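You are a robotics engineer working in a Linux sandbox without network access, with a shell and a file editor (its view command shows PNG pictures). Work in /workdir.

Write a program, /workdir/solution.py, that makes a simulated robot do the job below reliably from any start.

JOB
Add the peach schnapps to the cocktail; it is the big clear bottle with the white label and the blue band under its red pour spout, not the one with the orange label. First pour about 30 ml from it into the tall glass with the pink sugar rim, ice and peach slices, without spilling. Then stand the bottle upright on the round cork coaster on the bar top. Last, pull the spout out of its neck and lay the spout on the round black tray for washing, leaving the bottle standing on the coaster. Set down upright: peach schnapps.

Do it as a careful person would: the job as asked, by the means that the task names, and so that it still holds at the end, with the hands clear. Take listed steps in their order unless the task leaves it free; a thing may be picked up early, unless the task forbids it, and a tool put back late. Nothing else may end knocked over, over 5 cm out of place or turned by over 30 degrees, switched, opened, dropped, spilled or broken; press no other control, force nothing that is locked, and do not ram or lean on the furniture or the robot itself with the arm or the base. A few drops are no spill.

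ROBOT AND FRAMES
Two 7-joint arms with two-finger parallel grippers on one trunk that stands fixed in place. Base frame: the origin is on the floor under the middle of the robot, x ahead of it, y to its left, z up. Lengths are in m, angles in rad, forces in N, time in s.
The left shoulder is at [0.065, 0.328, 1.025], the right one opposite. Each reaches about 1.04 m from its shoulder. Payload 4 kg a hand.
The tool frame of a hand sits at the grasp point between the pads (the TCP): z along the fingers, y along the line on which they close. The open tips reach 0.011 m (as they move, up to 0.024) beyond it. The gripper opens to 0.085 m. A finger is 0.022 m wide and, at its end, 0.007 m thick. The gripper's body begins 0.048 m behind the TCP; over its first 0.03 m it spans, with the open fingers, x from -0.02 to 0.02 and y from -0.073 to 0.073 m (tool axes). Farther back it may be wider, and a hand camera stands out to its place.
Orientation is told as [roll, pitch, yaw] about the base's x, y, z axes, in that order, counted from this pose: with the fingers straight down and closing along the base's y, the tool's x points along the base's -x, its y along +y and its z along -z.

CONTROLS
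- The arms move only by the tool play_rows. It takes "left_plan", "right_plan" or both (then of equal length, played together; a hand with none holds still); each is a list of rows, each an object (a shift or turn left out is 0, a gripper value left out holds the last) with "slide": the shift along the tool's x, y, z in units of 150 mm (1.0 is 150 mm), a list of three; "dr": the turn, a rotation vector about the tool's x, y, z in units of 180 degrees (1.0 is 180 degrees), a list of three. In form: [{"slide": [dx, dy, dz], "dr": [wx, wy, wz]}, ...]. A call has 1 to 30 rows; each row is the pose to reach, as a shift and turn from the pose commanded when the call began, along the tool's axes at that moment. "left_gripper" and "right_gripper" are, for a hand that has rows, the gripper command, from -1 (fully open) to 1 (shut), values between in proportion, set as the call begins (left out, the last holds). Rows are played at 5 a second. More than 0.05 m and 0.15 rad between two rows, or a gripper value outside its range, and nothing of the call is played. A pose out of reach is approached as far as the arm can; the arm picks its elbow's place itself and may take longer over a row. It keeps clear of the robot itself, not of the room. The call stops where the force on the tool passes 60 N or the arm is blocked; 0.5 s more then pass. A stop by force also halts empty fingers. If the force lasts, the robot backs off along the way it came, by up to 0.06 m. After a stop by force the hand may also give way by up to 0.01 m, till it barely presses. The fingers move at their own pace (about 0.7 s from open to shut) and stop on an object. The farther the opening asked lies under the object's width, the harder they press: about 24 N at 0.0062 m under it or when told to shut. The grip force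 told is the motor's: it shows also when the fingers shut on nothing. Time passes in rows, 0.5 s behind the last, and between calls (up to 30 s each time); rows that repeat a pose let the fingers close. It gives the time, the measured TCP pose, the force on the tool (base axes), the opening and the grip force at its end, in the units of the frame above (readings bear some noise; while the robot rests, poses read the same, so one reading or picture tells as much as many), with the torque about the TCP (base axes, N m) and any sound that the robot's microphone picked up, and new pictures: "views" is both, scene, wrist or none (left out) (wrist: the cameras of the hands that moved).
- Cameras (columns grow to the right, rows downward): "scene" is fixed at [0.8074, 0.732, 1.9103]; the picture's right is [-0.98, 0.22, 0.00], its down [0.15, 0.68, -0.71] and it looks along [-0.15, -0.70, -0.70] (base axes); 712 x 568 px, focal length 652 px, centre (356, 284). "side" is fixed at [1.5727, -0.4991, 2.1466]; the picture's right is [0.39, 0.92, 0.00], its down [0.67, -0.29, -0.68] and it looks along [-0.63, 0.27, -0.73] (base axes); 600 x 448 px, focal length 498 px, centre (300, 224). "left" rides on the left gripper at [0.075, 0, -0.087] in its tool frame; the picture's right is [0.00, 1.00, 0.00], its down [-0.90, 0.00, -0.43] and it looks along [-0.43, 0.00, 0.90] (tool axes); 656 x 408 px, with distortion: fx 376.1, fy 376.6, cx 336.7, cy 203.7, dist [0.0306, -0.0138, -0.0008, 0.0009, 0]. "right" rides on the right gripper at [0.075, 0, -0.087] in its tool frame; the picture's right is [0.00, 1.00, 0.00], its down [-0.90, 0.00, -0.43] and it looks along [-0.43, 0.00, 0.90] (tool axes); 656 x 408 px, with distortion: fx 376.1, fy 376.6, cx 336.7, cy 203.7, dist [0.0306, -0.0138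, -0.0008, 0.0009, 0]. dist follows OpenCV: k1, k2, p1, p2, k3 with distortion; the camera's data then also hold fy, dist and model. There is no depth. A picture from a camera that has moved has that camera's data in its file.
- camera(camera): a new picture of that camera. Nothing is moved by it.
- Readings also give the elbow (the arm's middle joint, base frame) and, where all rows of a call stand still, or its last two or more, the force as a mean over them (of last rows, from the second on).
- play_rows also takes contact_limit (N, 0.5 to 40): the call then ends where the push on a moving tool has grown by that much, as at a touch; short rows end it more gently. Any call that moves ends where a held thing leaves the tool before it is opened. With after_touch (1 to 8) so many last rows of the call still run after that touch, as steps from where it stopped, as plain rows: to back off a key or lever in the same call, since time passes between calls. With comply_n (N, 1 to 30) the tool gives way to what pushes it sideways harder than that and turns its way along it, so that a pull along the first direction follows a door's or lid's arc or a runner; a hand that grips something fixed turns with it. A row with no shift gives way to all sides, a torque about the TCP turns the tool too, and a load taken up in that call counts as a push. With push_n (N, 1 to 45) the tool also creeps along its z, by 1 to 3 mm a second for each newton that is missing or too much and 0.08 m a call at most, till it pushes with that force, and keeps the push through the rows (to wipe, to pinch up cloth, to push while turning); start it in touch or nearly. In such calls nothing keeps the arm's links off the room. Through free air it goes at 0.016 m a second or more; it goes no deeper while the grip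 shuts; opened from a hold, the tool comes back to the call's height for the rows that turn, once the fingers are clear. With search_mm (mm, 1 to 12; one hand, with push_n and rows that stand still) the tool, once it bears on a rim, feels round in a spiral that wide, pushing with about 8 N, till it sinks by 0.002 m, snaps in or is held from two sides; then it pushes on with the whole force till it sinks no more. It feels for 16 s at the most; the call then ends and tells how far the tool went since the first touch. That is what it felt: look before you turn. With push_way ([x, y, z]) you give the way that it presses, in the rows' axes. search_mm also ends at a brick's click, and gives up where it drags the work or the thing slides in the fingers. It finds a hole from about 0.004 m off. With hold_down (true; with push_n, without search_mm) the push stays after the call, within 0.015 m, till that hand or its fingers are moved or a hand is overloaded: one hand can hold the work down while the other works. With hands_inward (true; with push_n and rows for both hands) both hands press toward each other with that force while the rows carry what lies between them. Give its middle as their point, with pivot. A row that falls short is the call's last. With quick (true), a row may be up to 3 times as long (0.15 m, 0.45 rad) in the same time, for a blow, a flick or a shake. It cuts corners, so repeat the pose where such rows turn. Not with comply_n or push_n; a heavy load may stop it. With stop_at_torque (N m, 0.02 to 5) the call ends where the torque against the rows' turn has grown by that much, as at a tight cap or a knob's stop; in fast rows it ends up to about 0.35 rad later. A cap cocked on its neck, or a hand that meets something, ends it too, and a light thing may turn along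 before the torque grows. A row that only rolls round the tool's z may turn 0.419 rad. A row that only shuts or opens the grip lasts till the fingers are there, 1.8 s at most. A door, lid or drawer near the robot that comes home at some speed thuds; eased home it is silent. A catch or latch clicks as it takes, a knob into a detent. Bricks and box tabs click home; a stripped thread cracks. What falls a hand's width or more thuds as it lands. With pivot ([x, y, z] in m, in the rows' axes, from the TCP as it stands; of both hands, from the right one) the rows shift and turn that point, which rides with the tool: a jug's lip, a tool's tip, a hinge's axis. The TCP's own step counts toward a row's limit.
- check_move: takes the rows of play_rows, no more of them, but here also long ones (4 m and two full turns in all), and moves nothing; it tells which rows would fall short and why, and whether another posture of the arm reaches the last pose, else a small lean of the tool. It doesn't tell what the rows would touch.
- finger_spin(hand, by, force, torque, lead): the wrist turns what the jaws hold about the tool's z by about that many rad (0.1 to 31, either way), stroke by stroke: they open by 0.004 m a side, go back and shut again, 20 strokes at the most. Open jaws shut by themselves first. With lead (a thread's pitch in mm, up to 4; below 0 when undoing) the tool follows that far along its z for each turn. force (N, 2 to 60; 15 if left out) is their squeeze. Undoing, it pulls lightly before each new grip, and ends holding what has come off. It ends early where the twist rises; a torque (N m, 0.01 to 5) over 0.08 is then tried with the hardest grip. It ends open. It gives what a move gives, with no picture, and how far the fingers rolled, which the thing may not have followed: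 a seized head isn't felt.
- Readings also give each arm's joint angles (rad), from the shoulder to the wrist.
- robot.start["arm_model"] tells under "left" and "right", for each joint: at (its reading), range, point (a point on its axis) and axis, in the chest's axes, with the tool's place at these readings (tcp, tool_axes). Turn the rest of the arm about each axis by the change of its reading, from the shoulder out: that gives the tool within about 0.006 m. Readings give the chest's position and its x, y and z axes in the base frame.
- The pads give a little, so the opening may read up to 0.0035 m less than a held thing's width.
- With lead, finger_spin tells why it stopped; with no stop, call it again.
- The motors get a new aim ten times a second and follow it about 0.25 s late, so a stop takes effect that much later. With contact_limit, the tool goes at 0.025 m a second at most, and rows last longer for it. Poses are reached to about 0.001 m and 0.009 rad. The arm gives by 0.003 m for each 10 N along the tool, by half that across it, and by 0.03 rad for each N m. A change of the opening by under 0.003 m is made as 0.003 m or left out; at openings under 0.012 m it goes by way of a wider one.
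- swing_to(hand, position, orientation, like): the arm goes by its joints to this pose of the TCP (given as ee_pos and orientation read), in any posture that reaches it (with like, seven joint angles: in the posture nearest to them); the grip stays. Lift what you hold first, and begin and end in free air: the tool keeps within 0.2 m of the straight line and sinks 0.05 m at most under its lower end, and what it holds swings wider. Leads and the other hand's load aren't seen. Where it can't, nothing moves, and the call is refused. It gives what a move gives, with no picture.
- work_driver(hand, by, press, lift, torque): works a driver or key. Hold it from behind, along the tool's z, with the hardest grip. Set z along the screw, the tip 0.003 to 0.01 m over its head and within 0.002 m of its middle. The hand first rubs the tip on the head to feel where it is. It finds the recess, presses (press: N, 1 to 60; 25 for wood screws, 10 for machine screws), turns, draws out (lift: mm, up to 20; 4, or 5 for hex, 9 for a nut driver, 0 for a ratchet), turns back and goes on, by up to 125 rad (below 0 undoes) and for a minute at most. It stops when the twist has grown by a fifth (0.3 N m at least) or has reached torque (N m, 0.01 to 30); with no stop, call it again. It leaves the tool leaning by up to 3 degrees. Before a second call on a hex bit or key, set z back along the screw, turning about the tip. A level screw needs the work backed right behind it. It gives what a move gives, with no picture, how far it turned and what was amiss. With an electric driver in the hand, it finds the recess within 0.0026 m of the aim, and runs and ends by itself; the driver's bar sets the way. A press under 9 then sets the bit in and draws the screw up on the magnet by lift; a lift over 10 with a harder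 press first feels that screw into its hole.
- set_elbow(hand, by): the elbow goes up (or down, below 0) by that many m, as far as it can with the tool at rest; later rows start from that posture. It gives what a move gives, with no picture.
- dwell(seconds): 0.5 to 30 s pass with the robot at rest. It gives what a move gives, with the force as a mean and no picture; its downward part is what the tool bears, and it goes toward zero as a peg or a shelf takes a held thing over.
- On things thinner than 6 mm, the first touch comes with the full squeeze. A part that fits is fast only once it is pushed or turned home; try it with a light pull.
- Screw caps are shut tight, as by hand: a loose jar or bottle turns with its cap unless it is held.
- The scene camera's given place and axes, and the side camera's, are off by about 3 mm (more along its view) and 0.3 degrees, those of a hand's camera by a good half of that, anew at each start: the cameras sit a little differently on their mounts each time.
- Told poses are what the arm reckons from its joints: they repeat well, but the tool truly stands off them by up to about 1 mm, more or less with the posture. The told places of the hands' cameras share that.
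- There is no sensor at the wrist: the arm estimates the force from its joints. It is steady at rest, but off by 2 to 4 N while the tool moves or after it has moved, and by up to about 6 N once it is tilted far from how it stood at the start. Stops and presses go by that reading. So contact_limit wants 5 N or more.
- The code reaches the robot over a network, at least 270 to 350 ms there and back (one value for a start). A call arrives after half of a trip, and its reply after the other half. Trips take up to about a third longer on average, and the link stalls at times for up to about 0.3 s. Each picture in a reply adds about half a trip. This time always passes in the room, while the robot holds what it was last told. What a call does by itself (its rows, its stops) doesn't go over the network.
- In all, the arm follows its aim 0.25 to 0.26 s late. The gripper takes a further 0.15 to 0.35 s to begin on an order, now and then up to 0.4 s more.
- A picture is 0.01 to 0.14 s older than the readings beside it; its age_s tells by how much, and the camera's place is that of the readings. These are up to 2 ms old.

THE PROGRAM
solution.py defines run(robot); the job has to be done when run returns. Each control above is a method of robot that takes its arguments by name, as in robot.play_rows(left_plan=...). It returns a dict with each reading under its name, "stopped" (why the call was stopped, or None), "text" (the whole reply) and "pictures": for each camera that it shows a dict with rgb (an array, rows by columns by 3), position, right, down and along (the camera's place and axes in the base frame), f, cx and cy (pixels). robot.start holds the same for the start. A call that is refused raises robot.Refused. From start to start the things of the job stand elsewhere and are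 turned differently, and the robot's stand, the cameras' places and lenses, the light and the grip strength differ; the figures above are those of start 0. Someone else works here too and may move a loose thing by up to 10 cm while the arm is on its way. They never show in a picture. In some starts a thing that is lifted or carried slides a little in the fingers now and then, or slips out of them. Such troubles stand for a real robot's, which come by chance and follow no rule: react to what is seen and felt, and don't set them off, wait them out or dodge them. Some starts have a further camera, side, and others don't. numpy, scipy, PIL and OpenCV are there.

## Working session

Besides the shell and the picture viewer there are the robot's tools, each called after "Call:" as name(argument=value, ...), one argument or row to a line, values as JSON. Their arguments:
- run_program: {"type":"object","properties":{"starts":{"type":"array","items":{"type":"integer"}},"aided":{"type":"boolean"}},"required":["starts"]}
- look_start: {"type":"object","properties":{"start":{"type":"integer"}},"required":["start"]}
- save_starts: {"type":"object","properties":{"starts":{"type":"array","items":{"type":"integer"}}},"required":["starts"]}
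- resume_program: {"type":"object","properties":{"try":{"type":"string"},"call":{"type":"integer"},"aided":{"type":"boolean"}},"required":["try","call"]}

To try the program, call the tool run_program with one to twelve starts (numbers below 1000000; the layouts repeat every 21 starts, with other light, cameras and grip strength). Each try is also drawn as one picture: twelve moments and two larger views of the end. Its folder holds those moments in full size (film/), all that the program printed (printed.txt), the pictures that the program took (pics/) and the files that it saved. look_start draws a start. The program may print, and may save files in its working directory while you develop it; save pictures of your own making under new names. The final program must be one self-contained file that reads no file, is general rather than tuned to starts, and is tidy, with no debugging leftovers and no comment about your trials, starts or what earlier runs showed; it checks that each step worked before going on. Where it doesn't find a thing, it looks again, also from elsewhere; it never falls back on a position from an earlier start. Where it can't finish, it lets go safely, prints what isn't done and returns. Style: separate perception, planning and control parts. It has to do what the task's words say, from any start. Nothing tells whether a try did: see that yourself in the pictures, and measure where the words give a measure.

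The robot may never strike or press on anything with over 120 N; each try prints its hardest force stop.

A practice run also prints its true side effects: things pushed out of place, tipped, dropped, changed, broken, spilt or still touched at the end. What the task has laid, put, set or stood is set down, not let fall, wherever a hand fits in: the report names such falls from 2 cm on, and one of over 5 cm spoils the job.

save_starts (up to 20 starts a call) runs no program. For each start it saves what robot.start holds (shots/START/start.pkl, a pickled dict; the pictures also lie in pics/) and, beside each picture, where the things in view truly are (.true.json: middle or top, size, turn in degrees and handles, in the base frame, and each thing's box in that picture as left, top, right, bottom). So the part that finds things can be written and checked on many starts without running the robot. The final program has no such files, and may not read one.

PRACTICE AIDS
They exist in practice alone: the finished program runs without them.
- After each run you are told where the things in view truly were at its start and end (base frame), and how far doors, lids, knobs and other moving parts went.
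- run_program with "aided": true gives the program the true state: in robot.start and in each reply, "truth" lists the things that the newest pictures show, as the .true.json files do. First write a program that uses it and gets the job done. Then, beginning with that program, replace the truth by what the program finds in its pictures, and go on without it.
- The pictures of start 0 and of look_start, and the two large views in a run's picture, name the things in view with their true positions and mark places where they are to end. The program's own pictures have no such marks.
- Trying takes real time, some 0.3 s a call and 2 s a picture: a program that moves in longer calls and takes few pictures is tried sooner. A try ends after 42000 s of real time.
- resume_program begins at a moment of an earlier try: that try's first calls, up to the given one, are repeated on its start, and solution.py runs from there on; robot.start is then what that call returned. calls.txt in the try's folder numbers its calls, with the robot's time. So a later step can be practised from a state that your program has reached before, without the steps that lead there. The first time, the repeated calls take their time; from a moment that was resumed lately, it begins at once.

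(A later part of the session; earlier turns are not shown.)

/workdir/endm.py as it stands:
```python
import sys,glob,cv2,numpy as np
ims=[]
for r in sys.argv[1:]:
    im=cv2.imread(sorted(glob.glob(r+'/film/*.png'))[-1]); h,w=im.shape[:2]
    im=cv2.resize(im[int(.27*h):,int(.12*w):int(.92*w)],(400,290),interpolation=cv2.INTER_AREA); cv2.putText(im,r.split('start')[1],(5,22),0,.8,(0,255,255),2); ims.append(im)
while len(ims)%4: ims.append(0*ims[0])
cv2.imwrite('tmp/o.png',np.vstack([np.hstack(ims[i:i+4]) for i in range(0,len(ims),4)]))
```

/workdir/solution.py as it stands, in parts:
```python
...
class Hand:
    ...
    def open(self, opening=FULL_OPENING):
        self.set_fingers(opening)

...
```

```bash
cd /workdir && python3 endm.py runs/032_* && cp tmp/o.png tmp/end032.png && python3 -c "
from PIL import Image; print(Image.open('tmp/end032.png').size)"
```

```text
(1600, 870)
```

View /workdir/tmp/end032.png

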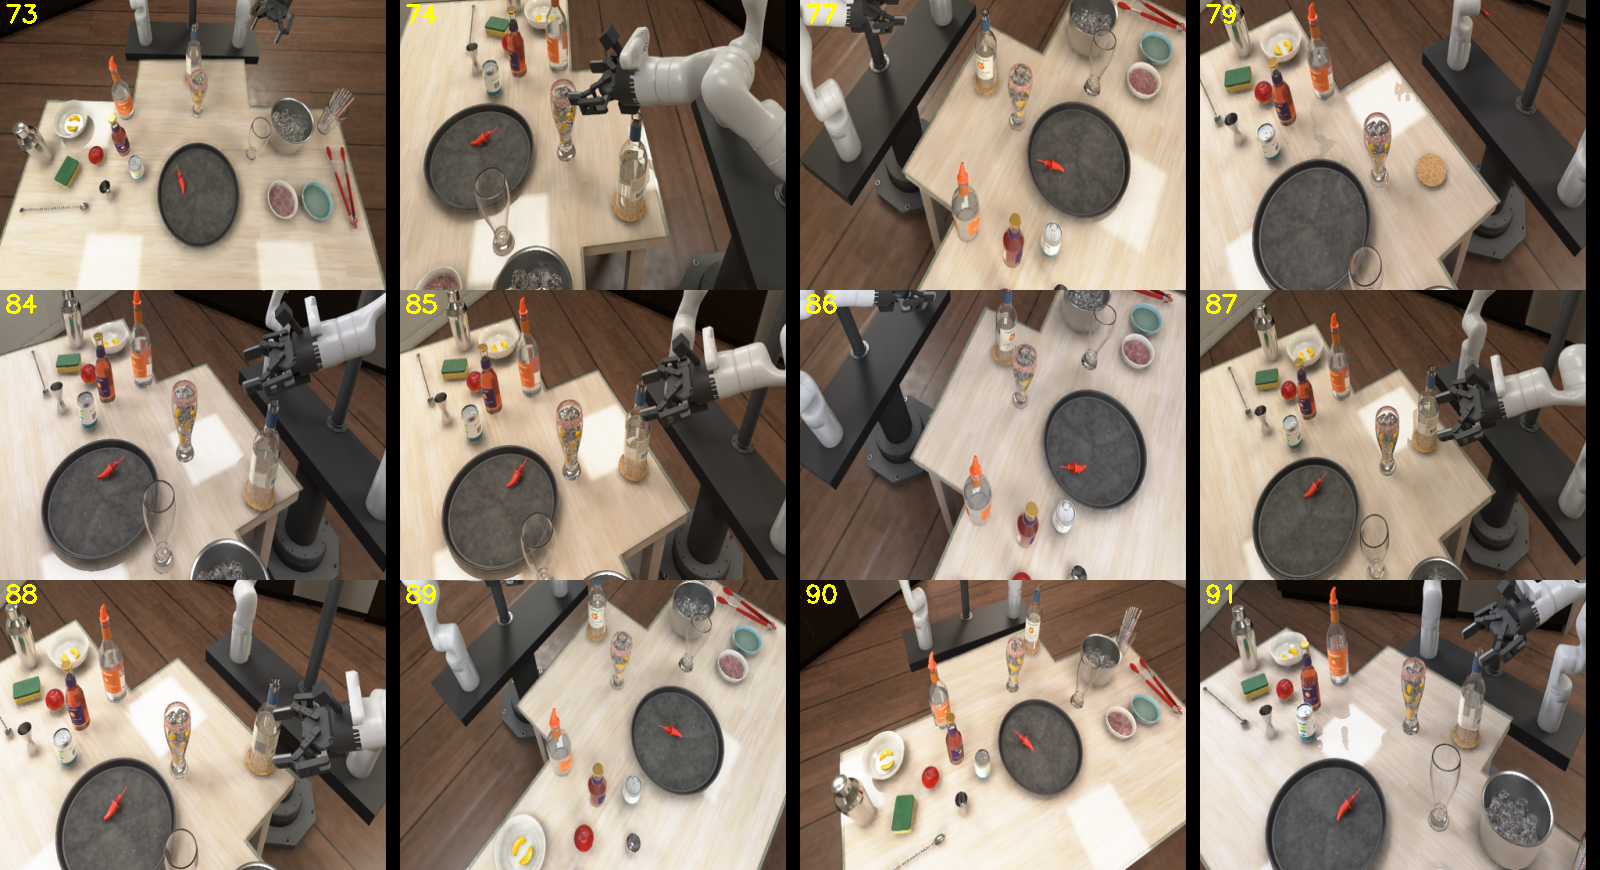

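Call:
run_program(
  starts=[92,93,94,95,96,98,99,100,101,102,103,118],
)

```text
start 92: the program ran to its end; ended at 178 s after 90 calls; force stops 0; side effects: none; picture: runs/036_start92/film.png
truly, at the start (base frame, m): peach schnapps bottle middle [0.62, -0.21, 1.091], turned 52.0 degrees; sugar-rimmed glass middle [0.694, -0.012, 1.058], turned 90.0 degrees; coaster middle [0.508, 0.104, 0.948], turned 159.0 degrees; round tray middle [1.101, -0.006, 0.957], turned -94.0 degrees; pour spout middle [0.62, -0.21, 1.252], turned 52.0 degrees; peach vodka bottle middle [0.71, -0.368, 1.088], turned 114.0 degrees; pour spout middle [0.71, -0.368, 1.246], turned 114.0 degrees; ice cube middle [0.722, 0.412, 0.995], turned 94.0 degrees; ice cube middle [0.735, 0.366, 1.001], turned 48.0 degrees; ice cube middle [0.741, 0.451, 0.993], turned 103.0 degrees; ice cube middle [0.761, 0.353, 0.992], turned 108.0 degrees; ice cube middle [0.754, 0.417, 0.994], turned -135.0 degrees; ice cube middle [0.764, 0.387, 0.993], turned 106.0 degrees; ice cube middle [0.785, 0.36, 1.012], turned 84.0 degrees; ice cube middle [0.775, 0.446, 0.989], turned 149.0 degrees; ice bucket middle [0.785, 0.41, 1.005], turned 90.0 degrees
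truly, at the end (base frame, m): peach schnapps bottle middle [0.506, 0.101, 1.097], turned 21.0 degrees; sugar-rimmed glass middle [0.694, -0.012, 1.058], turned 90.0 degrees; coaster middle [0.508, 0.103, 0.948], turned 160.0 degrees; round tray middle [1.101, -0.006, 0.957], turned -94.0 degrees; ice cube middle [0.687, 0.001, 1.166], turned 97.0 degrees; ice cube middle [0.704, 0.003, 1.138], turned 84.0 degrees; ice cube middle [0.674, -0.007, 1.14], turned 84.0 degrees; ice cube middle [0.701, -0.026, 1.138], turned 88.0 degrees; plain tall glass middle [0.88, 0.235, 1.058], turned 90.0 degrees; pour spout middle [0.71, -0.368, 1.246], turned 114.0 degrees; ice cube middle [0.822, 0.356, 1.015], turned 123.0 degrees; ice cube middle [0.785, 0.36, 1.012], turned 84.0 degrees; ice cube middle [0.735, 0.366, 1.001], turned 48.0 degrees; ice cube middle [0.846, 0.39, 1.015], turned 98.0 degrees; ice cube middle [0.761, 0.353, 0.992], turned 108.0 degrees; ice cube middle [0.836, 0.424, 1.018], turned 89.0 degrees
truly, parts that move: scored flap turns from 0 (shut) to 80 (open) degrees: 0 at the start, 0 to 0 on the way, 0 at the end; ring pull turns from 0 (shut) to 85 (open) degrees: -0 at the start, -0 to -0 on the way, -0 at the end
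By the level, which is a rough check, 28 ml have left the bottle.
Done: the schnapps is poured, the bottle stands on the coaster, the spout lies on the tray.

start 93: the program ran to its end; ended at 195 s after 101 calls; force stops 0; side effects: none; picture: runs/036_start93/film.png
truly, at the start (base frame, m): peach schnapps bottle middle [0.671, -0.225, 1.091], turned -83.0 degrees; sugar-rimmed glass middle [0.744, -0.062, 1.058], turned 90.0 degrees; coaster middle [0.535, -0.072, 0.948], turned -56.0 degrees; round tray middle [0.98, -0.06, 0.957], turned 90.0 degrees; pour spout middle [0.671, -0.225, 1.252], turned -83.0 degrees; peach vodka bottle middle [0.76, -0.418, 1.088], turned 114.0 degrees; pour spout middle [0.76, -0.418, 1.246], turned 114.0 degrees; ice cube middle [0.772, 0.362, 0.995], turned 94.0 degrees; ice cube middle [0.785, 0.316, 1.001], turned 48.0 degrees; ice cube middle [0.791, 0.401, 0.993], turned 103.0 degrees; ice cube middle [0.724, -0.057, 1.14], turned 84.0 degrees
truly, at the end (base frame, m): peach schnapps bottle middle [0.534, -0.072, 1.097], turned 6.0 degrees; sugar-rimmed glass middle [0.744, -0.062, 1.058], turned 90.0 degrees; coaster middle [0.535, -0.073, 0.948], turned -56.0 degrees; round tray middle [0.98, -0.06, 0.957], turned 90.0 degrees; ice cube middle [0.737, -0.049, 1.166], turned 97.0 degrees; ice cube middle [0.724, -0.057, 1.14], turned 84.0 degrees; ice cube middle [0.754, -0.047, 1.138], turned 84.0 degrees; pour spout middle [0.76, -0.418, 1.246], turned 114.0 degrees; ice cube middle [0.751, -0.076, 1.138], turned 88.0 degrees; ice cube middle [0.785, 0.316, 1.001], turned 48.0 degrees; ice cube middle [0.835, 0.31, 1.012], turned 84.0 degrees; ice cube middle [0.811, 0.303, 0.992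], turned 108.0 degrees; plain tall glass middle [0.93, 0.185, 1.058], turned 90.0 degrees; ice cube middle [0.772, 0.362, 0.995], turned 94.0 degrees
truly, parts that move: scored flap turns from 0 (shut) to 80 (open) degrees: 0 at the start, 0 to 0 on the way, 0 at the end; ring pull turns from 0 (shut) to 85 (open) degrees: -0 at the start, -0 to -0 on the way, -0 at the end
By the level, which is a rough check, 34 ml have left the bottle.
Done: the schnapps is poured, the bottle stands on the coaster, the spout lies on the tray.

start 94: the program ran to its end; ended at 188 s after 95 calls; force stops 0; side effects: none; picture: runs/036_start94/film.png
truly, at the start (base frame, m): peach schnapps bottle middle [0.462, -0.226, 1.091], turned -14.0 degrees; sugar-rimmed glass middle [0.644, 0.038, 1.058], turned 90.0 degrees; coaster middle [0.473, 0.018, 0.948], turned 109.0 degrees; round tray middle [0.965, 0.045, 0.957], turned 86.0 degrees; pour spout middle [0.462, -0.226, 1.252], turned -14.0 degrees; peach vodka bottle middle [0.66, -0.318, 1.088], turned 114.0 degrees; pour spout middle [0.66, -0.318, 1.246], turned 114.0 degrees; twist-off cap middle [0.815, -0.305, 1.171], turned 120.0 degrees; peach bellini bottle middle [0.815, -0.305, 1.058], turned 120.0 degrees; ice cube middle [0.685, 0.416, 1.001], turned 48.0 degrees; ice cube middle [0.672, 0.462, 0.995], turned 94.0 degrees; peach slice middle [0.698, -0.57, 0.958], turned -90.0 degrees; peach bowl middle [0.72, -0.57, 0.973], turned 90.0 degrees; ice cube middle [0.711, 0.403, 0.992], turned 108.0 degrees; peach slice middle [0.742, -0.57, 0.958], turned 90.0 degrees; ice cube middle [0.714, 0.437, 0.993], turned 106.0 degrees
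truly, at the end (base frame, m): peach schnapps bottle middle [0.474, 0.017, 1.097], turned -4.0 degrees; sugar-rimmed glass middle [0.644, 0.038, 1.058], turned 90.0 degrees; coaster middle [0.473, 0.018, 0.948], turned 109.0 degrees; round tray middle [0.965, 0.045, 0.957], turned 86.0 degrees; ice cube middle [0.637, 0.051, 1.166], turned 97.0 degrees; ice cube middle [0.654, 0.053, 1.138], turned 84.0 degrees; ice cube middle [0.624, 0.043, 1.14], turned 84.0 degrees; ice cube middle [0.651, 0.024, 1.138], turned 88.0 degrees; pour spout middle [0.66, -0.318, 1.246], turned 114.0 degrees; plain tall glass middle [0.83, 0.285, 1.058], turned 90.0 degrees; ice cube middle [0.735, 0.41, 1.012], turned 84.0 degrees; ice cube middle [0.685, 0.416, 1.001], turned 48.0 degrees; ice cube middle [0.772, 0.406, 1.015], turned 123.0 degrees; ice cube middle [0.711, 0.403, 0.992], turned 108.0 degrees; ice cube middle [0.714, 0.437, 0.993], turned 106.0 degrees; ice cube middle [0.672, 0.462, 0.995], turned 94.0 degrees
truly, parts that move: scored flap turns from 0 (shut) to 80 (open) degrees: 0 at the start, 0 to 0 on the way, 0 at the end; ring pull turns from 0 (shut) to 85 (open) degrees: -0 at the start, -0 to -0 on the way, -0 at the end
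By the level, which is a rough check, 19 ml have left the bottle.
Done: the schnapps is poured, the bottle stands on the coaster, the spout lies on the tray.

start 95: the program ran to its end; ended at 185 s after 96 calls; force stops 0; side effects: none; picture: runs/036_start95/film.png
truly, at the start (base frame, m): peach schnapps bottle middle [0.503, -0.104, 1.091], turned -9.0 degrees; sugar-rimmed glass middle [0.744, -0.062, 1.058], turned 90.0 degrees; coaster middle [0.562, 0.113, 0.948], turned 81.0 degrees; round tray middle [1.024, -0.076, 0.957], turned 90.0 degrees; pour spout middle [0.503, -0.104, 1.252], turned -9.0 degrees; peach vodka bottle middle [0.76, -0.418, 1.088], turned 114.0 degrees; pour spout middle [0.76, -0.418, 1.246], turned 114.0 degrees; ice cube middle [0.772, 0.362, 0.995], turned 94.0 degrees; ice cube middle [0.785, 0.316, 1.001], turned 48.0 degrees; ice cube middle [0.781, 0.33, 0.976], turned 106.0 degrees; ice cube middle [0.791, 0.401, 0.993], turned 103.0 degrees; ice cube middle [0.724, -0.057, 1.14], turned 84.0 degrees
truly, at the end (base frame, m): peach schnapps bottle middle [0.559, 0.11, 1.097], turned 36.0 degrees; sugar-rimmed glass middle [0.744, -0.062, 1.058], turned 90.0 degrees; coaster middle [0.56, 0.111, 0.948], turned 82.0 degrees; round tray middle [1.024, -0.076, 0.957], turned 90.0 degrees; ice cube middle [0.737, -0.049, 1.166], turned 97.0 degrees; ice cube middle [0.754, -0.047, 1.138], turned 84.0 degrees; ice cube middle [0.724, -0.057, 1.139], turned 84.0 degrees; ice cube middle [0.751, -0.076, 1.138], turned 88.0 degrees; pour spout middle [0.76, -0.418, 1.246], turned 114.0 degrees; plain tall glass middle [0.93, 0.185, 1.058], turned 90.0 degrees; ice cube middle [0.785, 0.316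, 1.001], turned 48.0 degrees; ice cube middle [0.835, 0.31, 1.012], turned 84.0 degrees; ice cube middle [0.811, 0.303, 0.992], turned 108.0 degrees; ice cube middle [0.872, 0.306, 1.015], turned 123.0 degrees; ice cube middle [0.772, 0.362, 0.995], turned 94.0 degrees; ice cube middle [0.814, 0.337, 0.993], turned 106.0 degrees
truly, parts that move: scored flap turns from 0 (shut) to 80 (open) degrees: 0 at the start, 0 to 0 on the way, 0 at the end; ring pull turns from 0 (shut) to 85 (open) degrees: -0 at the start, -0 to -0 on the way, -0 at the end
By the level, which is a rough check, 34 ml have left the bottle.
Done: the schnapps is poured, the bottle stands on the coaster, the spout lies on the tray.

start 96: the program ran to its end; ended at 181 s after 91 calls; force stops 0; side effects: none; picture: runs/036_start96/film.png
truly, at the start (base frame, m): peach schnapps bottle middle [0.441, -0.228, 1.091], turned 67.0 degrees; sugar-rimmed glass middle [0.644, 0.038, 1.058], turned 90.0 degrees; coaster middle [0.459, 0.172, 0.948], turned 113.0 degrees; round tray middle [0.88, 0.04, 0.957], turned 90.0 degrees; pour spout middle [0.441, -0.228, 1.252], turned 67.0 degrees; peach vodka bottle middle [0.66, -0.318, 1.088], turned 114.0 degrees; pour spout middle [0.66, -0.318, 1.246], turned 114.0 degrees; ice cube middle [0.685, 0.416, 1.001], turned 48.0 degrees; ice cube middle [0.672, 0.462, 0.995], turned 94.0 degrees; ice cube middle [0.711, 0.403, 0.992], turned 108.0 degrees; ice cube middle [0.714, 0.437, 0.993], turned 106.0 degrees; ice cube middle [0.704, 0.467, 0.994], turned -135.0 degrees; ice cube middle [0.691, 0.501, 0.993], turned 103.0 degrees; ice cube middle [0.735, 0.41, 1.012], turned 84.0 degrees; ice cube middle [0.637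, 0.051, 1.166], turned 97.0 degrees; ice cube middle [0.654, 0.053, 1.139], turned 84.0 degrees
truly, at the end (base frame, m): peach schnapps bottle middle [0.46, 0.171, 1.097], turned 36.0 degrees; sugar-rimmed glass middle [0.644, 0.038, 1.058], turned 90.0 degrees; coaster middle [0.459, 0.172, 0.948], turned 113.0 degrees; round tray middle [0.88, 0.04, 0.957], turned 90.0 degrees; ice cube middle [0.637, 0.051, 1.166], turned 97.0 degrees; ice cube middle [0.654, 0.053, 1.138], turned 85.0 degrees; ice cube middle [0.685, 0.416, 1.001], turned 48.0 degrees; ice cube middle [0.735, 0.41, 1.012], turned 84.0 degrees; ice cube middle [0.772, 0.406, 1.015], turned 123.0 degrees; ice cube middle [0.711, 0.403, 0.992], turned 108.0 degrees; ice cube middle [0.651, 0.024, 1.138], turned 88.0 degrees; ice cube middle [0.672, 0.462, 0.995], turned 94.0 degrees; ice cube middle [0.714, 0.437, 0.993], turned 106.0 degrees; plain tall glass middle [0.83, 0.285, 1.058], turned 90.0 degrees; ice cube middle [0.74, 0.474, 1.006], turned 156.0 degrees; ice cube middle [0.704, 0.467, 0.994], turned -135.0 degrees
truly, parts that move: scored flap turns from 0 (shut) to 80 (open) degrees: 0 at the start, 0 to 0 on the way, 0 at the end; ring pull turns from 0 (shut) to 85 (open) degrees: -0 at the start, -0 to -0 on the way, -0 at the end
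By the level, which is a rough check, 27 ml have left the bottle.
Done: the schnapps is poured, the bottle stands on the coaster, the spout lies on the tray.

start 98: the program ran to its end; ended at 174 s after 86 calls; force stops 0; side effects: none; picture: runs/036_start98/film.png
truly, at the start (base frame, m): peach schnapps bottle middle [0.46, -0.145, 1.091], turned 43.0 degrees; sugar-rimmed glass middle [0.644, -0.012, 1.058], turned 90.0 degrees; coaster middle [0.473, 0.054, 0.948], turned -60.0 degrees; round tray middle [0.88, -0.01, 0.957], turned 90.0 degrees; pour spout middle [0.46, -0.145, 1.252], turned 43.0 degrees; peach vodka bottle middle [0.66, -0.368, 1.088], turned 114.0 degrees; pour spout middle [0.66, -0.368, 1.246], turned 114.0 degrees; ice cube middle [0.672, 0.412, 0.995], turned 94.0 degrees; ice cube middle [0.685, 0.366, 1.001], turned 48.0 degrees; ice cube middle [0.681, 0.38, 0.976], turned 106.0 degrees; ice cube middle [0.691, 0.451, 0.993], turned 103.0 degrees; ice cube middle [0.711, 0.353, 0.992], turned 108.0 degrees; ice cube middle [0.704, 0.417, 0.994], turned -135.0 degrees; ice cube middle [0.714, 0.387, 0.993], turned 106.0 degrees; ice cube middle [0.735, 0.36, 1.012], turned 84.0 degrees; ice cube middle [0.725, 0.446, 0.989], turned 149.0 degrees
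truly, at the end (base frame, m): peach schnapps bottle middle [0.473, 0.055, 1.097], turned -5.0 degrees; sugar-rimmed glass middle [0.644, -0.012, 1.058], turned 90.0 degrees; coaster middle [0.474, 0.054, 0.948], turned -60.0 degrees; round tray middle [0.88, -0.01, 0.957], turned 90.0 degrees; ice cube middle [0.637, 0.001, 1.166], turned 97.0 degrees; ice cube middle [0.624, -0.007, 1.139], turned 84.0 degrees; ice cube middle [0.654, 0.003, 1.138], turned 84.0 degrees; ice cube middle [0.651, -0.026, 1.138], turned 88.0 degrees; pour spout middle [0.66, -0.368, 1.246], turned 114.0 degrees; ice cube middle [0.685, 0.366, 1.001], turned 48.0 degrees; ice cube middle [0.735, 0.36, 1.012], turned 84.0 degrees; ice cube middle [0.711, 0.353, 0.992], turned 108.0 degrees; ice cube middle [0.672, 0.412, 0.995], turned 94.0 degrees; plain tall glass middle [0.83, 0.235, 1.058], turned 90.0 degrees; ice cube middle [0.772, 0.356, 1.015], turned 123.0 degrees
truly, parts that move: scored flap turns from 0 (shut) to 80 (open) degrees: 0 at the start, 0 to 0 on the way, 0 at the end; ring pull turns from 0 (shut) to 85 (open) degrees: -0 at the start, -0 to -0 on the way, -0 at the end
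By the level, which is a rough check, 33 ml have left the bottle.
Done: the schnapps is poured, the bottle stands on the coaster, the spout lies on the tray.

start 99: the program ran to its end; ended at 196 s after 102 calls; force stops 0; side effects: none; picture: runs/036_start99/film.png
truly, at the start (base frame, m): peach schnapps bottle middle [0.602, -0.262, 1.091], turned 17.0 degrees; sugar-rimmed glass middle [0.694, -0.062, 1.058], turned 90.0 degrees; coaster middle [0.645, 0.167, 0.948], turned -11.0 degrees; round tray middle [0.93, -0.06, 0.957], turned 90.0 degrees; pour spout middle [0.602, -0.262, 1.252], turned 17.0 degrees; peach vodka bottle middle [0.71, -0.418, 1.088], turned 114.0 degrees; pour spout middle [0.71, -0.418, 1.246], turned 114.0 degrees; ice cube middle [0.722, 0.362, 0.995], turned 94.0 degrees; ice cube middle [0.735, 0.316, 1.001], turned 48.0 degrees; ice cube middle [0.731, 0.33, 0.976], turned 106.0 degrees; ice cube middle [0.761, 0.303, 0.992], turned 108.0 degrees; ice cube middle [0.764, 0.337, 0.993], turned 106.0 degrees; ice cube middle [0.701, -0.076, 1.139], turned 88.0 degrees; ice cube middle [0.687, -0.049, 1.166], turned 97.0 degrees; ice cube middle [0.785, 0.31, 1.012], turned 84.0 degrees; ice bucket middle [0.785, 0.36, 1.005], turned 90.0 degrees
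truly, at the end (base frame, m): peach schnapps bottle middle [0.639, 0.163, 1.097], turned 40.0 degrees; sugar-rimmed glass middle [0.694, -0.062, 1.058], turned 90.0 degrees; coaster middle [0.644, 0.166, 0.948], turned -11.0 degrees; round tray middle [0.93, -0.06, 0.957], turned 90.0 degrees; ice cube middle [0.687, -0.049, 1.166], turned 97.0 degrees; ice cube middle [0.674, -0.057, 1.139], turned 84.0 degrees; ice cube middle [0.701, -0.076, 1.138], turned 88.0 degrees; ice cube middle [0.704, -0.047, 1.138], turned 85.0 degrees; ice cube middle [0.735, 0.316, 1.001], turned 48.0 degrees; ice cube middle [0.785, 0.31, 1.012], turned 84.0 degrees; ice cube middle [0.761, 0.303, 0.992], turned 108.0 degrees; pour spout middle [0.71, -0.418, 1.246], turned 114.0 degrees; ice cube middle [0.722, 0.362, 0.995], turned 94.0 degrees; plain tall glass middle [0.88, 0.185, 1.058], turned 90.0 degrees; ice cube middle [0.822, 0.306, 1.015], turned 123.0 degrees; ice cube middle [0.764, 0.337, 0.993], turned 106.0 degrees
truly, parts that move: scored flap turns from 0 (shut) to 80 (open) degrees: 0 at the start, 0 to 0 on the way, 0 at the end; ring pull turns from 0 (shut) to 85 (open) degrees: -0 at the start, -0 to -0 on the way, -0 at the end
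By the level, which is a rough check, 39 ml have left the bottle.
Done: the schnapps is poured, the bottle stands on the coaster, the spout lies on the tray.

start 100: the program ran to its end; ended at 174 s after 88 calls; force stops 0; side effects: none; picture: runs/036_start100/film.png
truly, at the start (base frame, m): peach schnapps bottle middle [0.555, -0.137, 1.091], turned 21.0 degrees; sugar-rimmed glass middle [0.694, -0.012, 1.058], turned 90.0 degrees; coaster middle [0.539, 0.065, 0.948], turned -153.0 degrees; round tray middle [0.93, -0.01, 0.957], turned 90.0 degrees; pour spout middle [0.555, -0.137, 1.252], turned 21.0 degrees; peach vodka bottle middle [0.71, -0.368, 1.088], turned 114.0 degrees; pour spout middle [0.71, -0.368, 1.246], turned 114.0 degrees; ice cube middle [0.722, 0.412, 0.995], turned 94.0 degrees; ice cube middle [0.741, 0.451, 0.993], turned 103.0 degrees; ice cube middle [0.754, 0.417, 0.994], turned -135.0 degrees; ice cube middle [0.764, 0.387, 0.993], turned 106.0 degrees; ice cube middle [0.785, 0.36, 1.012], turned 84.0 degrees; ice cube middle [0.775, 0.446, 0.989], turned 149.0 degrees; ice bucket middle [0.785, 0.41, 1.005], turned 90.0 degrees; paper straw middle [0.728, 0.588, 1.053], turned -132.0 degrees; ice cube middle [0.79, 0.424, 1.006], turned 156.0 degrees
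truly, at the end (base frame, m): peach schnapps bottle middle [0.541, 0.071, 1.097], turned 32.0 degrees; sugar-rimmed glass middle [0.694, -0.012, 1.058], turned 90.0 degrees; coaster middle [0.54, 0.065, 0.948], turned -153.0 degrees; round tray middle [0.93, -0.01, 0.957], turned 90.0 degrees; ice cube middle [0.687, 0.001, 1.166], turned 97.0 degrees; ice cube middle [0.674, -0.007, 1.14], turned 84.0 degrees; ice cube middle [0.704, 0.003, 1.138], turned 84.0 degrees; ice cube middle [0.701, -0.026, 1.138], turned 88.0 degrees; pour spout middle [0.71, -0.368, 1.246], turned 114.0 degrees; ice cube middle [0.785, 0.36, 1.012], turned 84.0 degrees; ice cube middle [0.722, 0.412, 0.995], turned 94.0 degrees; plain tall glass middle [0.88, 0.235, 1.058], turned 90.0 degrees; ice cube middle [0.764, 0.387, 0.993], turned 106.0 degrees
truly, parts that move: scored flap turns from 0 (shut) to 80 (open) degrees: 0 at the start, 0 to 0 on the way, 0 at the end; ring pull turns from 0 (shut) to 85 (open) degrees: -0 at the start, -0 to -0 on the way, -0 at the end
By the level, which is a rough check, 42 ml have left the bottle.
Done: the schnapps is poured, the bottle stands on the coaster, the spout lies on the tray.

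start 101: the program ran to its end; ended at 206 s after 113 calls; force stops 0; side effects: none; picture: runs/036_start101/film.png
truly, at the start (base frame, m): peach schnapps bottle middle [0.513, -0.11, 1.091], turned -12.0 degrees; sugar-rimmed glass middle [0.644, -0.062, 1.058], turned 90.0 degrees; coaster middle [0.432, 0.144, 0.948], turned 9.0 degrees; round tray middle [0.88, -0.06, 0.957], turned 90.0 degrees; pour spout middle [0.513, -0.11, 1.252], turned -12.0 degrees; peach vodka bottle middle [0.66, -0.418, 1.088], turned 114.0 degrees; pour spout middle [0.66, -0.418, 1.246], turned 114.0 degrees; ice cube middle [0.672, 0.362, 0.995], turned 94.0 degrees; ice cube middle [0.691, 0.401, 0.993], turned 103.0 degrees; ice cube middle [0.704, 0.367, 0.994], turned -135.0 degrees; paper straw middle [0.678, 0.538, 1.053], turned -132.0 degrees; paper straw middle [0.672, 0.549, 1.053], turned -165.0 degrees; ice cube middle [0.624, -0.057, 1.14], turned 84.0 degrees; ice cube middle [0.651, -0.076, 1.139], turned 88.0 degrees; paper straw middle [0.67, 0.563, 1.053], turned 166.0 degrees; paper straw middle [0.673, 0.571, 1.053], turned 154.0 degrees
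truly, at the end (base frame, m): peach schnapps bottle middle [0.429, 0.146, 1.097], turned -10.0 degrees; sugar-rimmed glass middle [0.644, -0.062, 1.058], turned 90.0 degrees; coaster middle [0.432, 0.144, 0.948], turned 9.0 degrees; round tray middle [0.881, -0.06, 0.957], turned 90.0 degrees; ice cube middle [0.637, -0.049, 1.166], turned 97.0 degrees; ice cube middle [0.624, -0.057, 1.139], turned 84.0 degrees; ice cube middle [0.654, -0.047, 1.138], turned 85.0 degrees; ice cube middle [0.651, -0.076, 1.138], turned 88.0 degrees; ice cube middle [0.672, 0.362, 0.995], turned 94.0 degrees; plain tall glass middle [0.83, 0.185, 1.058], turned 90.0 degrees; ice cube middle [0.772, 0.306, 1.015], turned 123.0 degrees
truly, parts that move: scored flap turns from 0 (shut) to 80 (open) degrees: 0 at the start, 0 to 0 on the way, 0 at the end; ring pull turns from 0 (shut) to 85 (open) degrees: -0 at the start, -0 to -0 on the way, -0 at the end
By the level, which is a rough check, 0 ml have left the bottle.
By the level, which is a rough check, 206 ml have left the bottle.
Done: the schnapps is poured, the bottle stands on the coaster, the spout lies on the tray.

start 102: the program ran to its end; ended at 174 s after 89 calls; force stops 0; side effects: none; picture: runs/036_start102/film.png
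truly, at the start (base frame, m): peach schnapps bottle middle [0.574, -0.151, 1.091], turned 100.0 degrees; sugar-rimmed glass middle [0.694, -0.062, 1.058], turned 90.0 degrees; coaster middle [0.551, -0.026, 0.948], turned -8.0 degrees; round tray middle [0.93, -0.06, 0.957], turned 90.0 degrees; pour spout middle [0.574, -0.151, 1.252], turned 100.0 degrees; peach vodka bottle middle [0.71, -0.418, 1.088], turned 114.0 degrees; pour spout middle [0.71, -0.418, 1.246], turned 114.0 degrees; ice cube middle [0.735, 0.316, 1.001], turned 48.0 degrees; ice cube middle [0.741, 0.401, 0.993], turned 103.0 degrees; ice cube middle [0.754, 0.367, 0.994], turned -135.0 degrees; ice cube middle [0.674, -0.057, 1.14], turned 84.0 degrees; ice cube middle [0.761, 0.303, 0.992], turned 108.0 degrees; paper straw middle [0.728, 0.538, 1.053], turned -132.0 degrees; ice cube middle [0.701, -0.076, 1.139], turned 88.0 degrees; ice cube middle [0.687, -0.049, 1.166], turned 97.0 degrees; ice cube middle [0.785, 0.31, 1.012], turned 84.0 degrees
truly, at the end (base frame, m): peach schnapps bottle middle [0.555, -0.022, 1.097], turned 33.0 degrees; sugar-rimmed glass middle [0.694, -0.062, 1.058], turned 90.0 degrees; coaster middle [0.552, -0.026, 0.948], turned -8.0 degrees; round tray middle [0.93, -0.06, 0.957], turned 90.0 degrees; pour spout middle [0.71, -0.418, 1.246], turned 114.0 degrees; ice cube middle [0.687, -0.049, 1.166], turned 97.0 degrees; ice cube middle [0.704, -0.047, 1.138], turned 84.0 degrees; ice cube middle [0.674, -0.057, 1.139], turned 84.0 degrees; ice cube middle [0.735, 0.316, 1.001], turned 48.0 degrees; ice cube middle [0.785, 0.31, 1.012], turned 84.0 degrees; ice cube middle [0.701, -0.076, 1.138], turned 88.0 degrees; ice cube middle [0.822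, 0.306, 1.015], turned 123.0 degrees; ice cube middle [0.761, 0.303, 0.992], turned 108.0 degrees; ice cube middle [0.79, 0.374, 1.006], turned 156.0 degrees; plain tall glass middle [0.88, 0.185, 1.058], turned 90.0 degrees; ice cube middle [0.754, 0.367, 0.994], turned -135.0 degrees
truly, parts that move: scored flap turns from 0 (shut) to 80 (open) degrees: 0 at the start, 0 to 0 on the way, 0 at the end; ring pull turns from 0 (shut) to 85 (open) degrees: -0 at the start, -0 to -0 on the way, -0 at the end
By the level, which is a rough check, 33 ml have left the bottle.
Done: the schnapps is poured, the bottle stands on the coaster, the spout lies on the tray.

start 103: the program ran to its end; ended at 215 s after 107 calls; force stops 0; side effects: none; picture: runs/036_start103/film.png
truly, at the start (base frame, m): peach schnapps bottle middle [0.539, 0.054, 1.091], turned -86.0 degrees; sugar-rimmed glass middle [0.644, 0.038, 1.058], turned 90.0 degrees; coaster middle [0.412, 0.239, 0.948], turned -163.0 degrees; round tray middle [0.88, 0.04, 0.957], turned 90.0 degrees; peach vodka bottle middle [0.66, -0.318, 1.088], turned 114.0 degrees; pour spout middle [0.66, -0.318, 1.246], turned 114.0 degrees; ice cube middle [0.685, 0.416, 1.001], turned 48.0 degrees; pour spout middle [0.539, 0.054, 1.252], turned -86.0 degrees; ice cube middle [0.672, 0.462, 0.995], turned 94.0 degrees; ice cube middle [0.714, 0.437, 0.993], turned 106.0 degrees; ice cube middle [0.704, 0.467, 0.994], turned -135.0 degrees; ice cube middle [0.691, 0.501, 0.993], turned 103.0 degrees; ice cube middle [0.735, 0.41, 1.012], turned 84.0 degrees; ice cube middle [0.637, 0.051, 1.166], turned 97.0 degrees; ice cube middle [0.654, 0.053, 1.139], turned 84.0 degrees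; ice bucket middle [0.735, 0.46, 1.005], turned 90.0 degrees
truly, at the end (base frame, m): peach schnapps bottle middle [0.411, 0.238, 1.097], turned 19.0 degrees; sugar-rimmed glass middle [0.644, 0.038, 1.058], turned 90.0 degrees; coaster middle [0.412, 0.238, 0.948], turned -163.0 degrees; round tray middle [0.88, 0.04, 0.957], turned 90.0 degrees; ice cube middle [0.637, 0.051, 1.166], turned 97.0 degrees; ice cube middle [0.654, 0.053, 1.138], turned 85.0 degrees; ice cube middle [0.651, 0.024, 1.138], turned 88.0 degrees; ice cube middle [0.685, 0.416, 1.001], turned 48.0 degrees; ice cube middle [0.735, 0.41, 1.012], turned 84.0 degrees; ice cube middle [0.711, 0.403, 0.992], turned 108.0 degrees; plain tall glass middle [0.83, 0.285, 1.058], turned 90.0 degrees; ice cube middle [0.672, 0.462, 0.995], turned 94.0 degrees; ice cube middle [0.772, 0.406, 1.015], turned 123.0 degrees
truly, parts that move: scored flap turns from 0 (shut) to 80 (open) degrees: 0 at the start, 0 to 0 on the way, 0 at the end; ring pull turns from 0 (shut) to 85 (open) degrees: -0 at the start, -0 to -0 on the way, -0 at the end
By the level, which is a rough check, 27 ml have left the bottle.
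Done: the schnapps is poured, the bottle stands on the coaster, the spout lies on the tray.

start 118: the program ran to its end; ended at 205 s after 104 calls; force stops 0; side effects: none; picture: runs/036_start118/film.png
truly, at the start (base frame, m): peach schnapps bottle middle [0.629, -0.179, 1.091], turned -171.0 degrees; sugar-rimmed glass middle [0.694, -0.062, 1.058], turned 90.0 degrees; coaster middle [0.508, 0.039, 0.948], turned -128.0 degrees; round tray middle [0.93, -0.06, 0.957], turned 90.0 degrees; pour spout middle [0.629, -0.179, 1.252], turned -171.0 degrees; peach vodka bottle middle [0.71, -0.418, 1.088], turned 114.0 degrees; pour spout middle [0.71, -0.418, 1.246], turned 114.0 degrees; ice cube middle [0.722, 0.362, 0.995], turned 94.0 degrees; ice cube middle [0.735, 0.316, 1.001], turned 48.0 degrees; ice cube middle [0.731, 0.33, 0.976], turned 106.0 degrees; ice cube middle [0.741, 0.401, 0.993], turned 103.0 degrees; ice cube middle [0.754, 0.367, 0.994], turned -135.0 degrees; ice cube middle [0.674, -0.057, 1.14], turned 84.0 degrees; ice cube middle [0.761, 0.303, 0.992], turned 108.0 degrees; paper straw middle [0.722, 0.549, 1.053], turned -165.0 degrees; paper straw middle [0.728, 0.538, 1.053], turned -132.0 degrees
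truly, at the end (base frame, m): peach schnapps bottle middle [0.507, 0.04, 1.097], turned 25.0 degrees; sugar-rimmed glass middle [0.694, -0.062, 1.058], turned 90.0 degrees; coaster middle [0.508, 0.038, 0.948], turned -128.0 degrees; round tray middle [0.93, -0.06, 0.957], turned 90.0 degrees; pour spout middle [0.71, -0.418, 1.246], turned 114.0 degrees; ice cube middle [0.687, -0.049, 1.166], turned 97.0 degrees; ice cube middle [0.674, -0.057, 1.139], turned 84.0 degrees; ice cube middle [0.701, -0.076, 1.138], turned 88.0 degrees; ice cube middle [0.704, -0.047, 1.138], turned 84.0 degrees; ice cube middle [0.735, 0.316, 1.001], turned 48.0 degrees; ice cube middle [0.785, 0.31, 1.012], turned 84.0 degrees; ice cube middle [0.822, 0.306, 1.015], turned 123.0 degrees; ice cube middle [0.761, 0.303, 0.992], turned 108.0 degrees; ice cube middle [0.722, 0.362, 0.995], turned 94.0 degrees; plain tall glass middle [0.88, 0.185, 1.058], turned 90.0 degrees; ice cube middle [0.79, 0.374, 1.006], turned 156.0 degrees
truly, parts that move: scored flap turns from 0 (shut) to 80 (open) degrees: 0 at the start, 0 to 0 on the way, 0 at the end; ring pull turns from 0 (shut) to 85 (open) degrees: -0 at the start, -0 to -0 on the way, -0 at the end
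By the level, which is a rough check, 33 ml have left the bottle.
Done: the schnapps is poured, the bottle stands on the coaster, the spout lies on the tray.
```

```bash
cd /workdir; ls runs/036_start101 runs/036_start101/pics | head -80; cut -c1-150 runs/036_start101/calls.txt | sed -n 22,72p
```

```text
runs/036_start101:
calls.txt
film
film.png
pics
printed.txt
solution.py

runs/036_start101/pics:
000_left.json
000_left.png
000_right.json
000_right.png
000_scene.json
000_scene.png
000_side.json
000_side.png
009_left.json
009_left.png
010_right.json
010_right.png
011_scene.json
011_scene.png
017_left.json
017_left.png
018_right.json
018_right.png
021_left.json
021_left.png
022_right.json
022_right.png
024_left.json
024_left.png
025_right.json
025_right.png
032_left.json
032_left.png
033_right.json
033_right.png
039_right.json
039_right.png
042_left.json
042_left.png
044_right.json
044_right.png
048_right.json
048_right.png
050_right.json
050_right.png
056_right.json
056_right.png
059_left.json
059_left.png
061_right.json
061_right.png
063_left.json
063_left.png
066_right.json
066_right.png
069_right.json
069_right.png
072_right.json
072_right.png
077_right.json
077_right.png
079_left.json
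079_left.png
091_right.json
091_right.png
097_right.json
097_right.png
098_right.json
098_right.png
106_right.json
106_right.png
110_right.json
110_right.png
121_left.json
121_left.png
124_left.json
22 45.7 s play_rows
23 48.7 s play_rows
24 52.2 s play_rows
25 54.6 s play_rows
26 55.0 s camera
27 55.5 s camera
28 56.9 s play_rows
29 63.2 s play_rows
30 65.4 s play_rows
31 67.1 s play_rows
32 67.4 s camera
33 69.5 s dwell
34 69.8 s camera
35 71.8 s play_rows
36 72.2 s camera
37 73.6 s play_rows
38 74.8 s play_rows
39 75.2 s camera
40 78.7 s play_rows
41 79.0 s camera
42 80.6 s play_rows
43 86.7 s play_rows
44 89.9 s play_rows
45 90.3 s camera
46 92.3 s dwell
47 92.7 s camera
48 94.7 s play_rows
49 95.1 s camera
50 97.1 s dwell
51 97.5 s camera
52 99.3 s play_rows
53 99.6 s camera
54 100.9 s play_rows
55 101.9 s play_rows
56 102.2 s camera
57 105.9 s play_rows
58 106.3 s camera
59 107.5 s play_rows
60 113.7 s play_rows
61 116.8 s play_rows
62 117.1 s camera
63 119.2 s dwell
64 119.6 s camera
65 122.3 s play_rows
66 123.8 s play_rows
67 125.6 s set_elbow
68 127.1 s play_rows
69 128.6 s play_rows
70 130.6 s set_elbow
71 132.0 s play_rows
72 133.6 s play_rows
```

```bash
cd /workdir && grep -n "^def \|^class \|^[A-Z_, ]* = " src/1_percept.py | cut -c1-170; sed -n '/^def unwrap/,$p' src/1_percept.py
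```

```text
5:class View:
66:def ring(radius, height, count):
70:def tube_sides(colour, centres, radii, eye):
75:def cylinder_sides(colour, radius, low, high, count, eye):
79:def arc_facing(way, radius, height, half_angle, count):
84:def disc_edge(colour, radius, low, high, count, eye):
91:def band_outline(eye):
99:def spout_outline(eye):
110:def bottle_outline(eye):
114:def glass_outline(eye):
121:def coaster_outline(eye):
125:def tray_outline(eye):
130:class Fit:
140:def find_edges(view, pose, outline, shift, reach):
165:def fit_outline(views, outline, pose_of, start, spread, reaches=(0.012, 0.008, 0.005, 0.003, 0.002)):
206:def colour_share(view, colour, feet, points):
215:def band_vote(view, feet):
219:def nozzle_vote(view, feet):
223:def bottle_vote(view, feet):
227:def other_bottle_vote(view, feet):
232:def ring_vote(colour, inside, outside):
238:class RoundThing:
245:GLASS = RoundThing("glass", ring_vote("pink", ring(0.036, 0.218, 12), np.r_[
247:COASTER = RoundThing("coaster", ring_vote("cork", np.r_[ring(0.04, 0.006, 10), ring(0.015, 0.006, 3)],
249:TRAY = RoundThing("tray", ring_vote("black", np.r_[ring(0.16, 0.012, 16), ring(0.08, 0.004, 6)],
253:def search_grid(heights, step, near=None, within=0.16):
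262:def best_places(views, vote, feet, count=3):
275:def find_round(thing, views, bar, near=None):
286:def find_other_bottle(views, bar):
292:def fit_standing_bottle(views, foot, height_spread, yaw=None):
304:def find_bottle(views, bar=None, near=None):
314:def track_bottle(views, bottle):
320:def track_band(views, bottle):
329:def fit_held_bottle(views, tool, in_hand, outline):
340:def shows_spout(view, bottle):
345:def shows_band(view, bottle):
350:WALL_STEP = 0.00025
351:WALL_HEIGHTS = np.arange(0.175, 0.075, -WALL_STEP)
354:def unrolled_wall(view, bottle, radius, half_angle, count):
361:def find_level(view, bottle):
380:def label_print(view, bottle):
387:def track_label(view, bottle, label):
405:def slim_red_shapes(view, floor, near, within):
427:def find_lying_spout(views, floor, near, within):
```

```bash
cd /workdir && sed -n '1,64p;325,403p' src/1_percept.py; cat dev.py; cat lev6.py | head -60; python3 mont.py tmp/o.png 2 656 runs/036_start101/pics/{042,059,063,079}_left.png
```

```text
# =============================================================================
# Perception
# =============================================================================

class View:
    """One picture with its camera, and the colour maps that are drawn from it."""

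    def __init__(self, picture):
        self.rgb = np.asarray(picture["rgb"], np.float32)
        self.eye = np.array(picture["position"], float)
        self.axes = np.array([picture["right"], picture["down"], picture["along"]], float)
        self.focal = np.array([picture["f"], picture.get("fy", picture["f"])], float)
        self.centre = np.array([picture["cx"], picture["cy"]], float) - 0.5
        self.dist = np.array(picture.get("dist", np.zeros(5)), float)

    def project(self, points):
        local = (np.asarray(points, float) - self.eye) @ self.axes.T
        depth = np.maximum(local[..., 2], 1e-4)
        x, y = np.clip(local[..., 0] / depth, -1.5, 1.5), np.clip(local[..., 1] / depth, -1.5, 1.5)
        k1, k2, p1, p2, k3 = self.dist
        r2 = x * x + y * y
        gain = 1 + r2 * (k1 + r2 * (k2 + r2 * k3))
        xy = np.stack([x * gain + 2 * p1 * x * y + p2 * (r2 + 2 * x * x),
                       y * gain + p1 * (r2 + 2 * y * y) + 2 * p2 * x * y], -1)
        return xy * self.focal + self.centre

    def holds(self, pixels):
        height, width = self.rgb.shape[:2]
        return ((pixels >= 1) & (pixels <= [width - 2, height - 2])).all(-1)

    @staticmethod
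    def sample(image, pixels):
        """The image's values at a two-dimensional array of pixel places."""
        return cv2.remap(image, pixels.astype(np.float32), None, cv2.INTER_LINEAR,
                         borderMode=cv2.BORDER_REPLICATE)

    @cached_property
    def contrasts(self):
        """Per colour a linear map in which its things are brighter than their surroundings."""
        r, g, b = cv2.split(cv2.GaussianBlur(self.rgb, (0, 0), 0.7))
        return {"red": (r - 2 * g + b) / 35, "blue": (b - r) / 14,
                "pink": cv2.GaussianBlur(r - 2 * g + b, (0, 0), 1.0) / 8,
                "cork": cv2.GaussianBlur(r - b, (0, 0), 0.8) / 18, "black": -g / 30}

    @cached_property
    def likeness(self):
        """Per colour a map of 0 to 1: how well each pixel matches it."""
        r, g, b = cv2.split(cv2.GaussianBlur(self.rgb, (0, 0), 1.2) + 4)
        u, v = np.log(r / g), np.log(b / g)
        light = (r + g + b) / (3 * np.percentile(g, 90))
        maps = {
            "red": ramp(u, 0.5, 0.75) * ramp(v + 0.6 * u, 0.0, 0.15) * ramp(r, 70, 100),
            "orange": ramp(u, 0.35, 0.5) * ramp(-v - 0.5 * u, 0.05, 0.2) * ramp(r, 70, 100),
            "blue": ramp(v - u, 0.12, 0.28) * ramp(v, 0.0, 0.08) * ramp(b, 35, 50),
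            "pink": (ramp(u + v, 0.0, 0.08) * ramp(u, 0.1, 0.18) * ramp(u, 0.65, 0.5)
                     * ramp(light, 0.42, 0.55)),
            "cork": (ramp(u - v, 0.33, 0.45) * ramp(u - v, 1.1, 0.9) * ramp(u + v, 0.08, 0.0)
                     * ramp(light, 0.4, 0.55)),
            "black": ramp(np.abs(u - v), 0.32, 0.22) * ramp(light, 0.75, 0.6),
        }
        return {name: m.astype(np.float32) for name, m in maps.items()}


# An outline is a list of (colour, points, outward normals) in the thing's frame, as seen from eye.
              key=lambda f: sum(f.support))
    return Pose(np.r_[fit.pose.p[:2], bottle.p[2]], bottle.R) if fit.best > 0.3 else None


def fit_held_bottle(views, tool, in_hand, outline):
    """The bottle's pose in the tool frame after it may have slid or turned between the pads, or None."""
    def held(v):
        return Pose(np.array([v[0], 0, v[1]]), turn((0, 1, 0), v[2])) * in_hand * upright(np.zeros(3), v[3])

    fits = [fit_outline(views, outline, lambda v: tool * held(v), [slide, 0, 0, 0], [0.015, 0.002, 0.05, 0.1])
            for slide in (0.0, -0.015, 0.015, -0.03)]
    fit = max(fits, key=lambda f: sum(f.support) - 3 * abs(f.values[0]))
    return held(fit.values) if fit.best > 0.45 else None


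def shows_spout(view, bottle):
    """Whether the red spout is seen on top of the bottle."""
    return nozzle_vote(view, bottle.place([[0, 0, 0.3]]) - 0.3 * UP)[0] > 0.3


def shows_band(view, bottle):
    """Whether the top of the blue band is seen where the bottle's pose puts it."""
    return band_vote(view, bottle.place([[0, 0, 0.26]]) - 0.25 * UP)[0] > 0.3


WALL_STEP = 0.00025
WALL_HEIGHTS = np.arange(0.175, 0.075, -WALL_STEP)


def unrolled_wall(view, bottle, radius, half_angle, count):
    """The picture on the bottle's near wall (far wall: radius below 0), and where it is in sight."""
    spokes = heading(azimuth_of(bottle.inverse().place(view.eye)) + np.linspace(-half_angle, half_angle, count))
    pixels = view.project(bottle.place(radius * spokes + WALL_HEIGHTS[:, None, None] * UP))
    return view.sample(view.rgb, pixels) + 4, view.holds(pixels)


def find_level(view, bottle):
    """The liquid's height in the upright, held bottle, or None.

    Seen from the holding hand, the surface meets the far wall in a thin teal line.
    """
    wall, _ = unrolled_wall(view, bottle, -INNER_RADIUS, 0.85, 61)
    r, g, b = cv2.split(cv2.GaussianBlur(wall, (0, 0), 1.2))
    teal = np.log(g * b / r ** 2) / 2
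    line = np.clip(teal - np.roll(teal, 9, 0), 0, 0.09) + np.clip(teal - np.roll(teal, -9, 0), -0.01, 0.04)
    line *= ramp(teal - np.percentile(teal, 70), -0.04, 0.0)
    line[:9] = line[-9:] = 0
    strength = cv2.dilate(line, np.ones((11, 1))).mean(1)
    middle = int(np.clip(strength.argmax(), 14, len(WALL_HEIGHTS) - 15))
    if strength[middle] < 0.04:
        return None
    near = line[middle - 14:middle + 15]
    return float(np.median(WALL_HEIGHTS[middle - 14 + near.argmax(0)][near.max(0) >= strength[middle] / 2]))


def label_print(view, bottle):
    """The print on the label that faces the holding hand."""
    wall, in_sight = unrolled_wall(view, bottle, BODY_RADIUS, 0.75, 215)
    grey = np.log(wall[..., 1])
    return np.clip(cv2.GaussianBlur(grey, (0, 0), 1.0) - cv2.GaussianBlur(grey, (0, 0), 3.5), -0.1, 0.1) * in_sight


def track_label(view, bottle, label):
    """The held bottle's pose, near the given one, in which its label shows as it did before; or None."""
    def overlay(image, patch):
        return cv2.matchTemplate(image.astype(np.float32), patch.astype(np.float32), cv2.TM_CCORR)

    top, bottom = (int(np.argmin(np.abs(WALL_HEIGHTS - height))) for height in (0.14, 0.126))
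    patch = label[top:bottom, 35:-35]
    matches = []
    for shift in search_grid(0.0, 0.0012, np.zeros(2), 0.0048):
        now = label_print(view, bottle.shifted(shift))
        shared = np.maximum(overlay(now != 0, patch ** 2), 0.3 * (patch ** 2).sum())
        norm = np.sqrt(shared * np.abs(overlay(now ** 2, patch != 0)) + 1e-3)
        _, likeness, _, (_, row) = cv2.minMaxLoc(overlay(now, patch) / norm)
        matches.append((likeness, shift + (top - row) * WALL_STEP * UP))
    likeness, shift = max(matches, key=lambda match: match[0])
    return bottle.shifted(shift) if likeness > 0.55 else None

import sys,time,json,glob
src=''.join(open(f).read() for f in sorted(glob.glob('/workdir/src/[0-9]*.py')))
exec(src)
from truth import things,start
from mont import mont
np.set_printoptions(precision=3,suppress=True,linewidth=200)
def pic(f):
    f=f[:-4] if f.endswith('.png') else f
    d=json.load(open(f+'.json')); d['rgb']=cv2.imread(f+'.png')[...,::-1].copy(); return d
def draw(view,pose,outline,im=None,k=1):
    im=cv2.resize(view.rgb.astype(np.uint8)[...,::-1],None,fx=k,fy=k,interpolation=cv2.INTER_CUBIC) if im is None else im
    for c,p,n in outline(pose.inverse().place(view.eye)):
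        for u in view.project(pose.place(p)): cv2.circle(im,tuple(np.round((u+.5)*k-.5).astype(int).tolist()),1,(0,255,0),-1)
    return im
src3=open('lev3.py').read()
exec(src3.split("for run in")[0])
import pickle
out=[]
for run in sys.argv[1:]:
    lines=open(run+'/log.txt').read().split('\n')
    cams=[int(l.split()[0]) for l in lines if l.endswith('cam left')]; files=sorted(glob.glob(run+'/pics/*left.png'))[1:]
    dw=[int(l.split()[0]) for l in lines if ' dwell ' in l][-2:]
    if len(dw)<2: continue
    f1,f2=[files[cams.index(d+1)] for d in dw]
    L=[x for x in pickle.load(open(run+'/log.pkl','rb')) if x[1]=='fit_held_bottle' and x[3] is not None]
    ih=[Pose(*[x for x in L if x[0]<d][-1][3]) for d in dw]
    l1=find_level(View(pic(f1)),tool_of(f1)*ih[0]); l2=find_level(View(pic(f2)),tool_of(f2)*ih[1])
    out.append((run[5:].replace('_start',':'),l1 and l2 and round(C.volume(l1)-C.volume(l2))))
print(out); v=[x for _,x in out if x]; print(np.mean(v),np.std(v),min(v),max(v))
```

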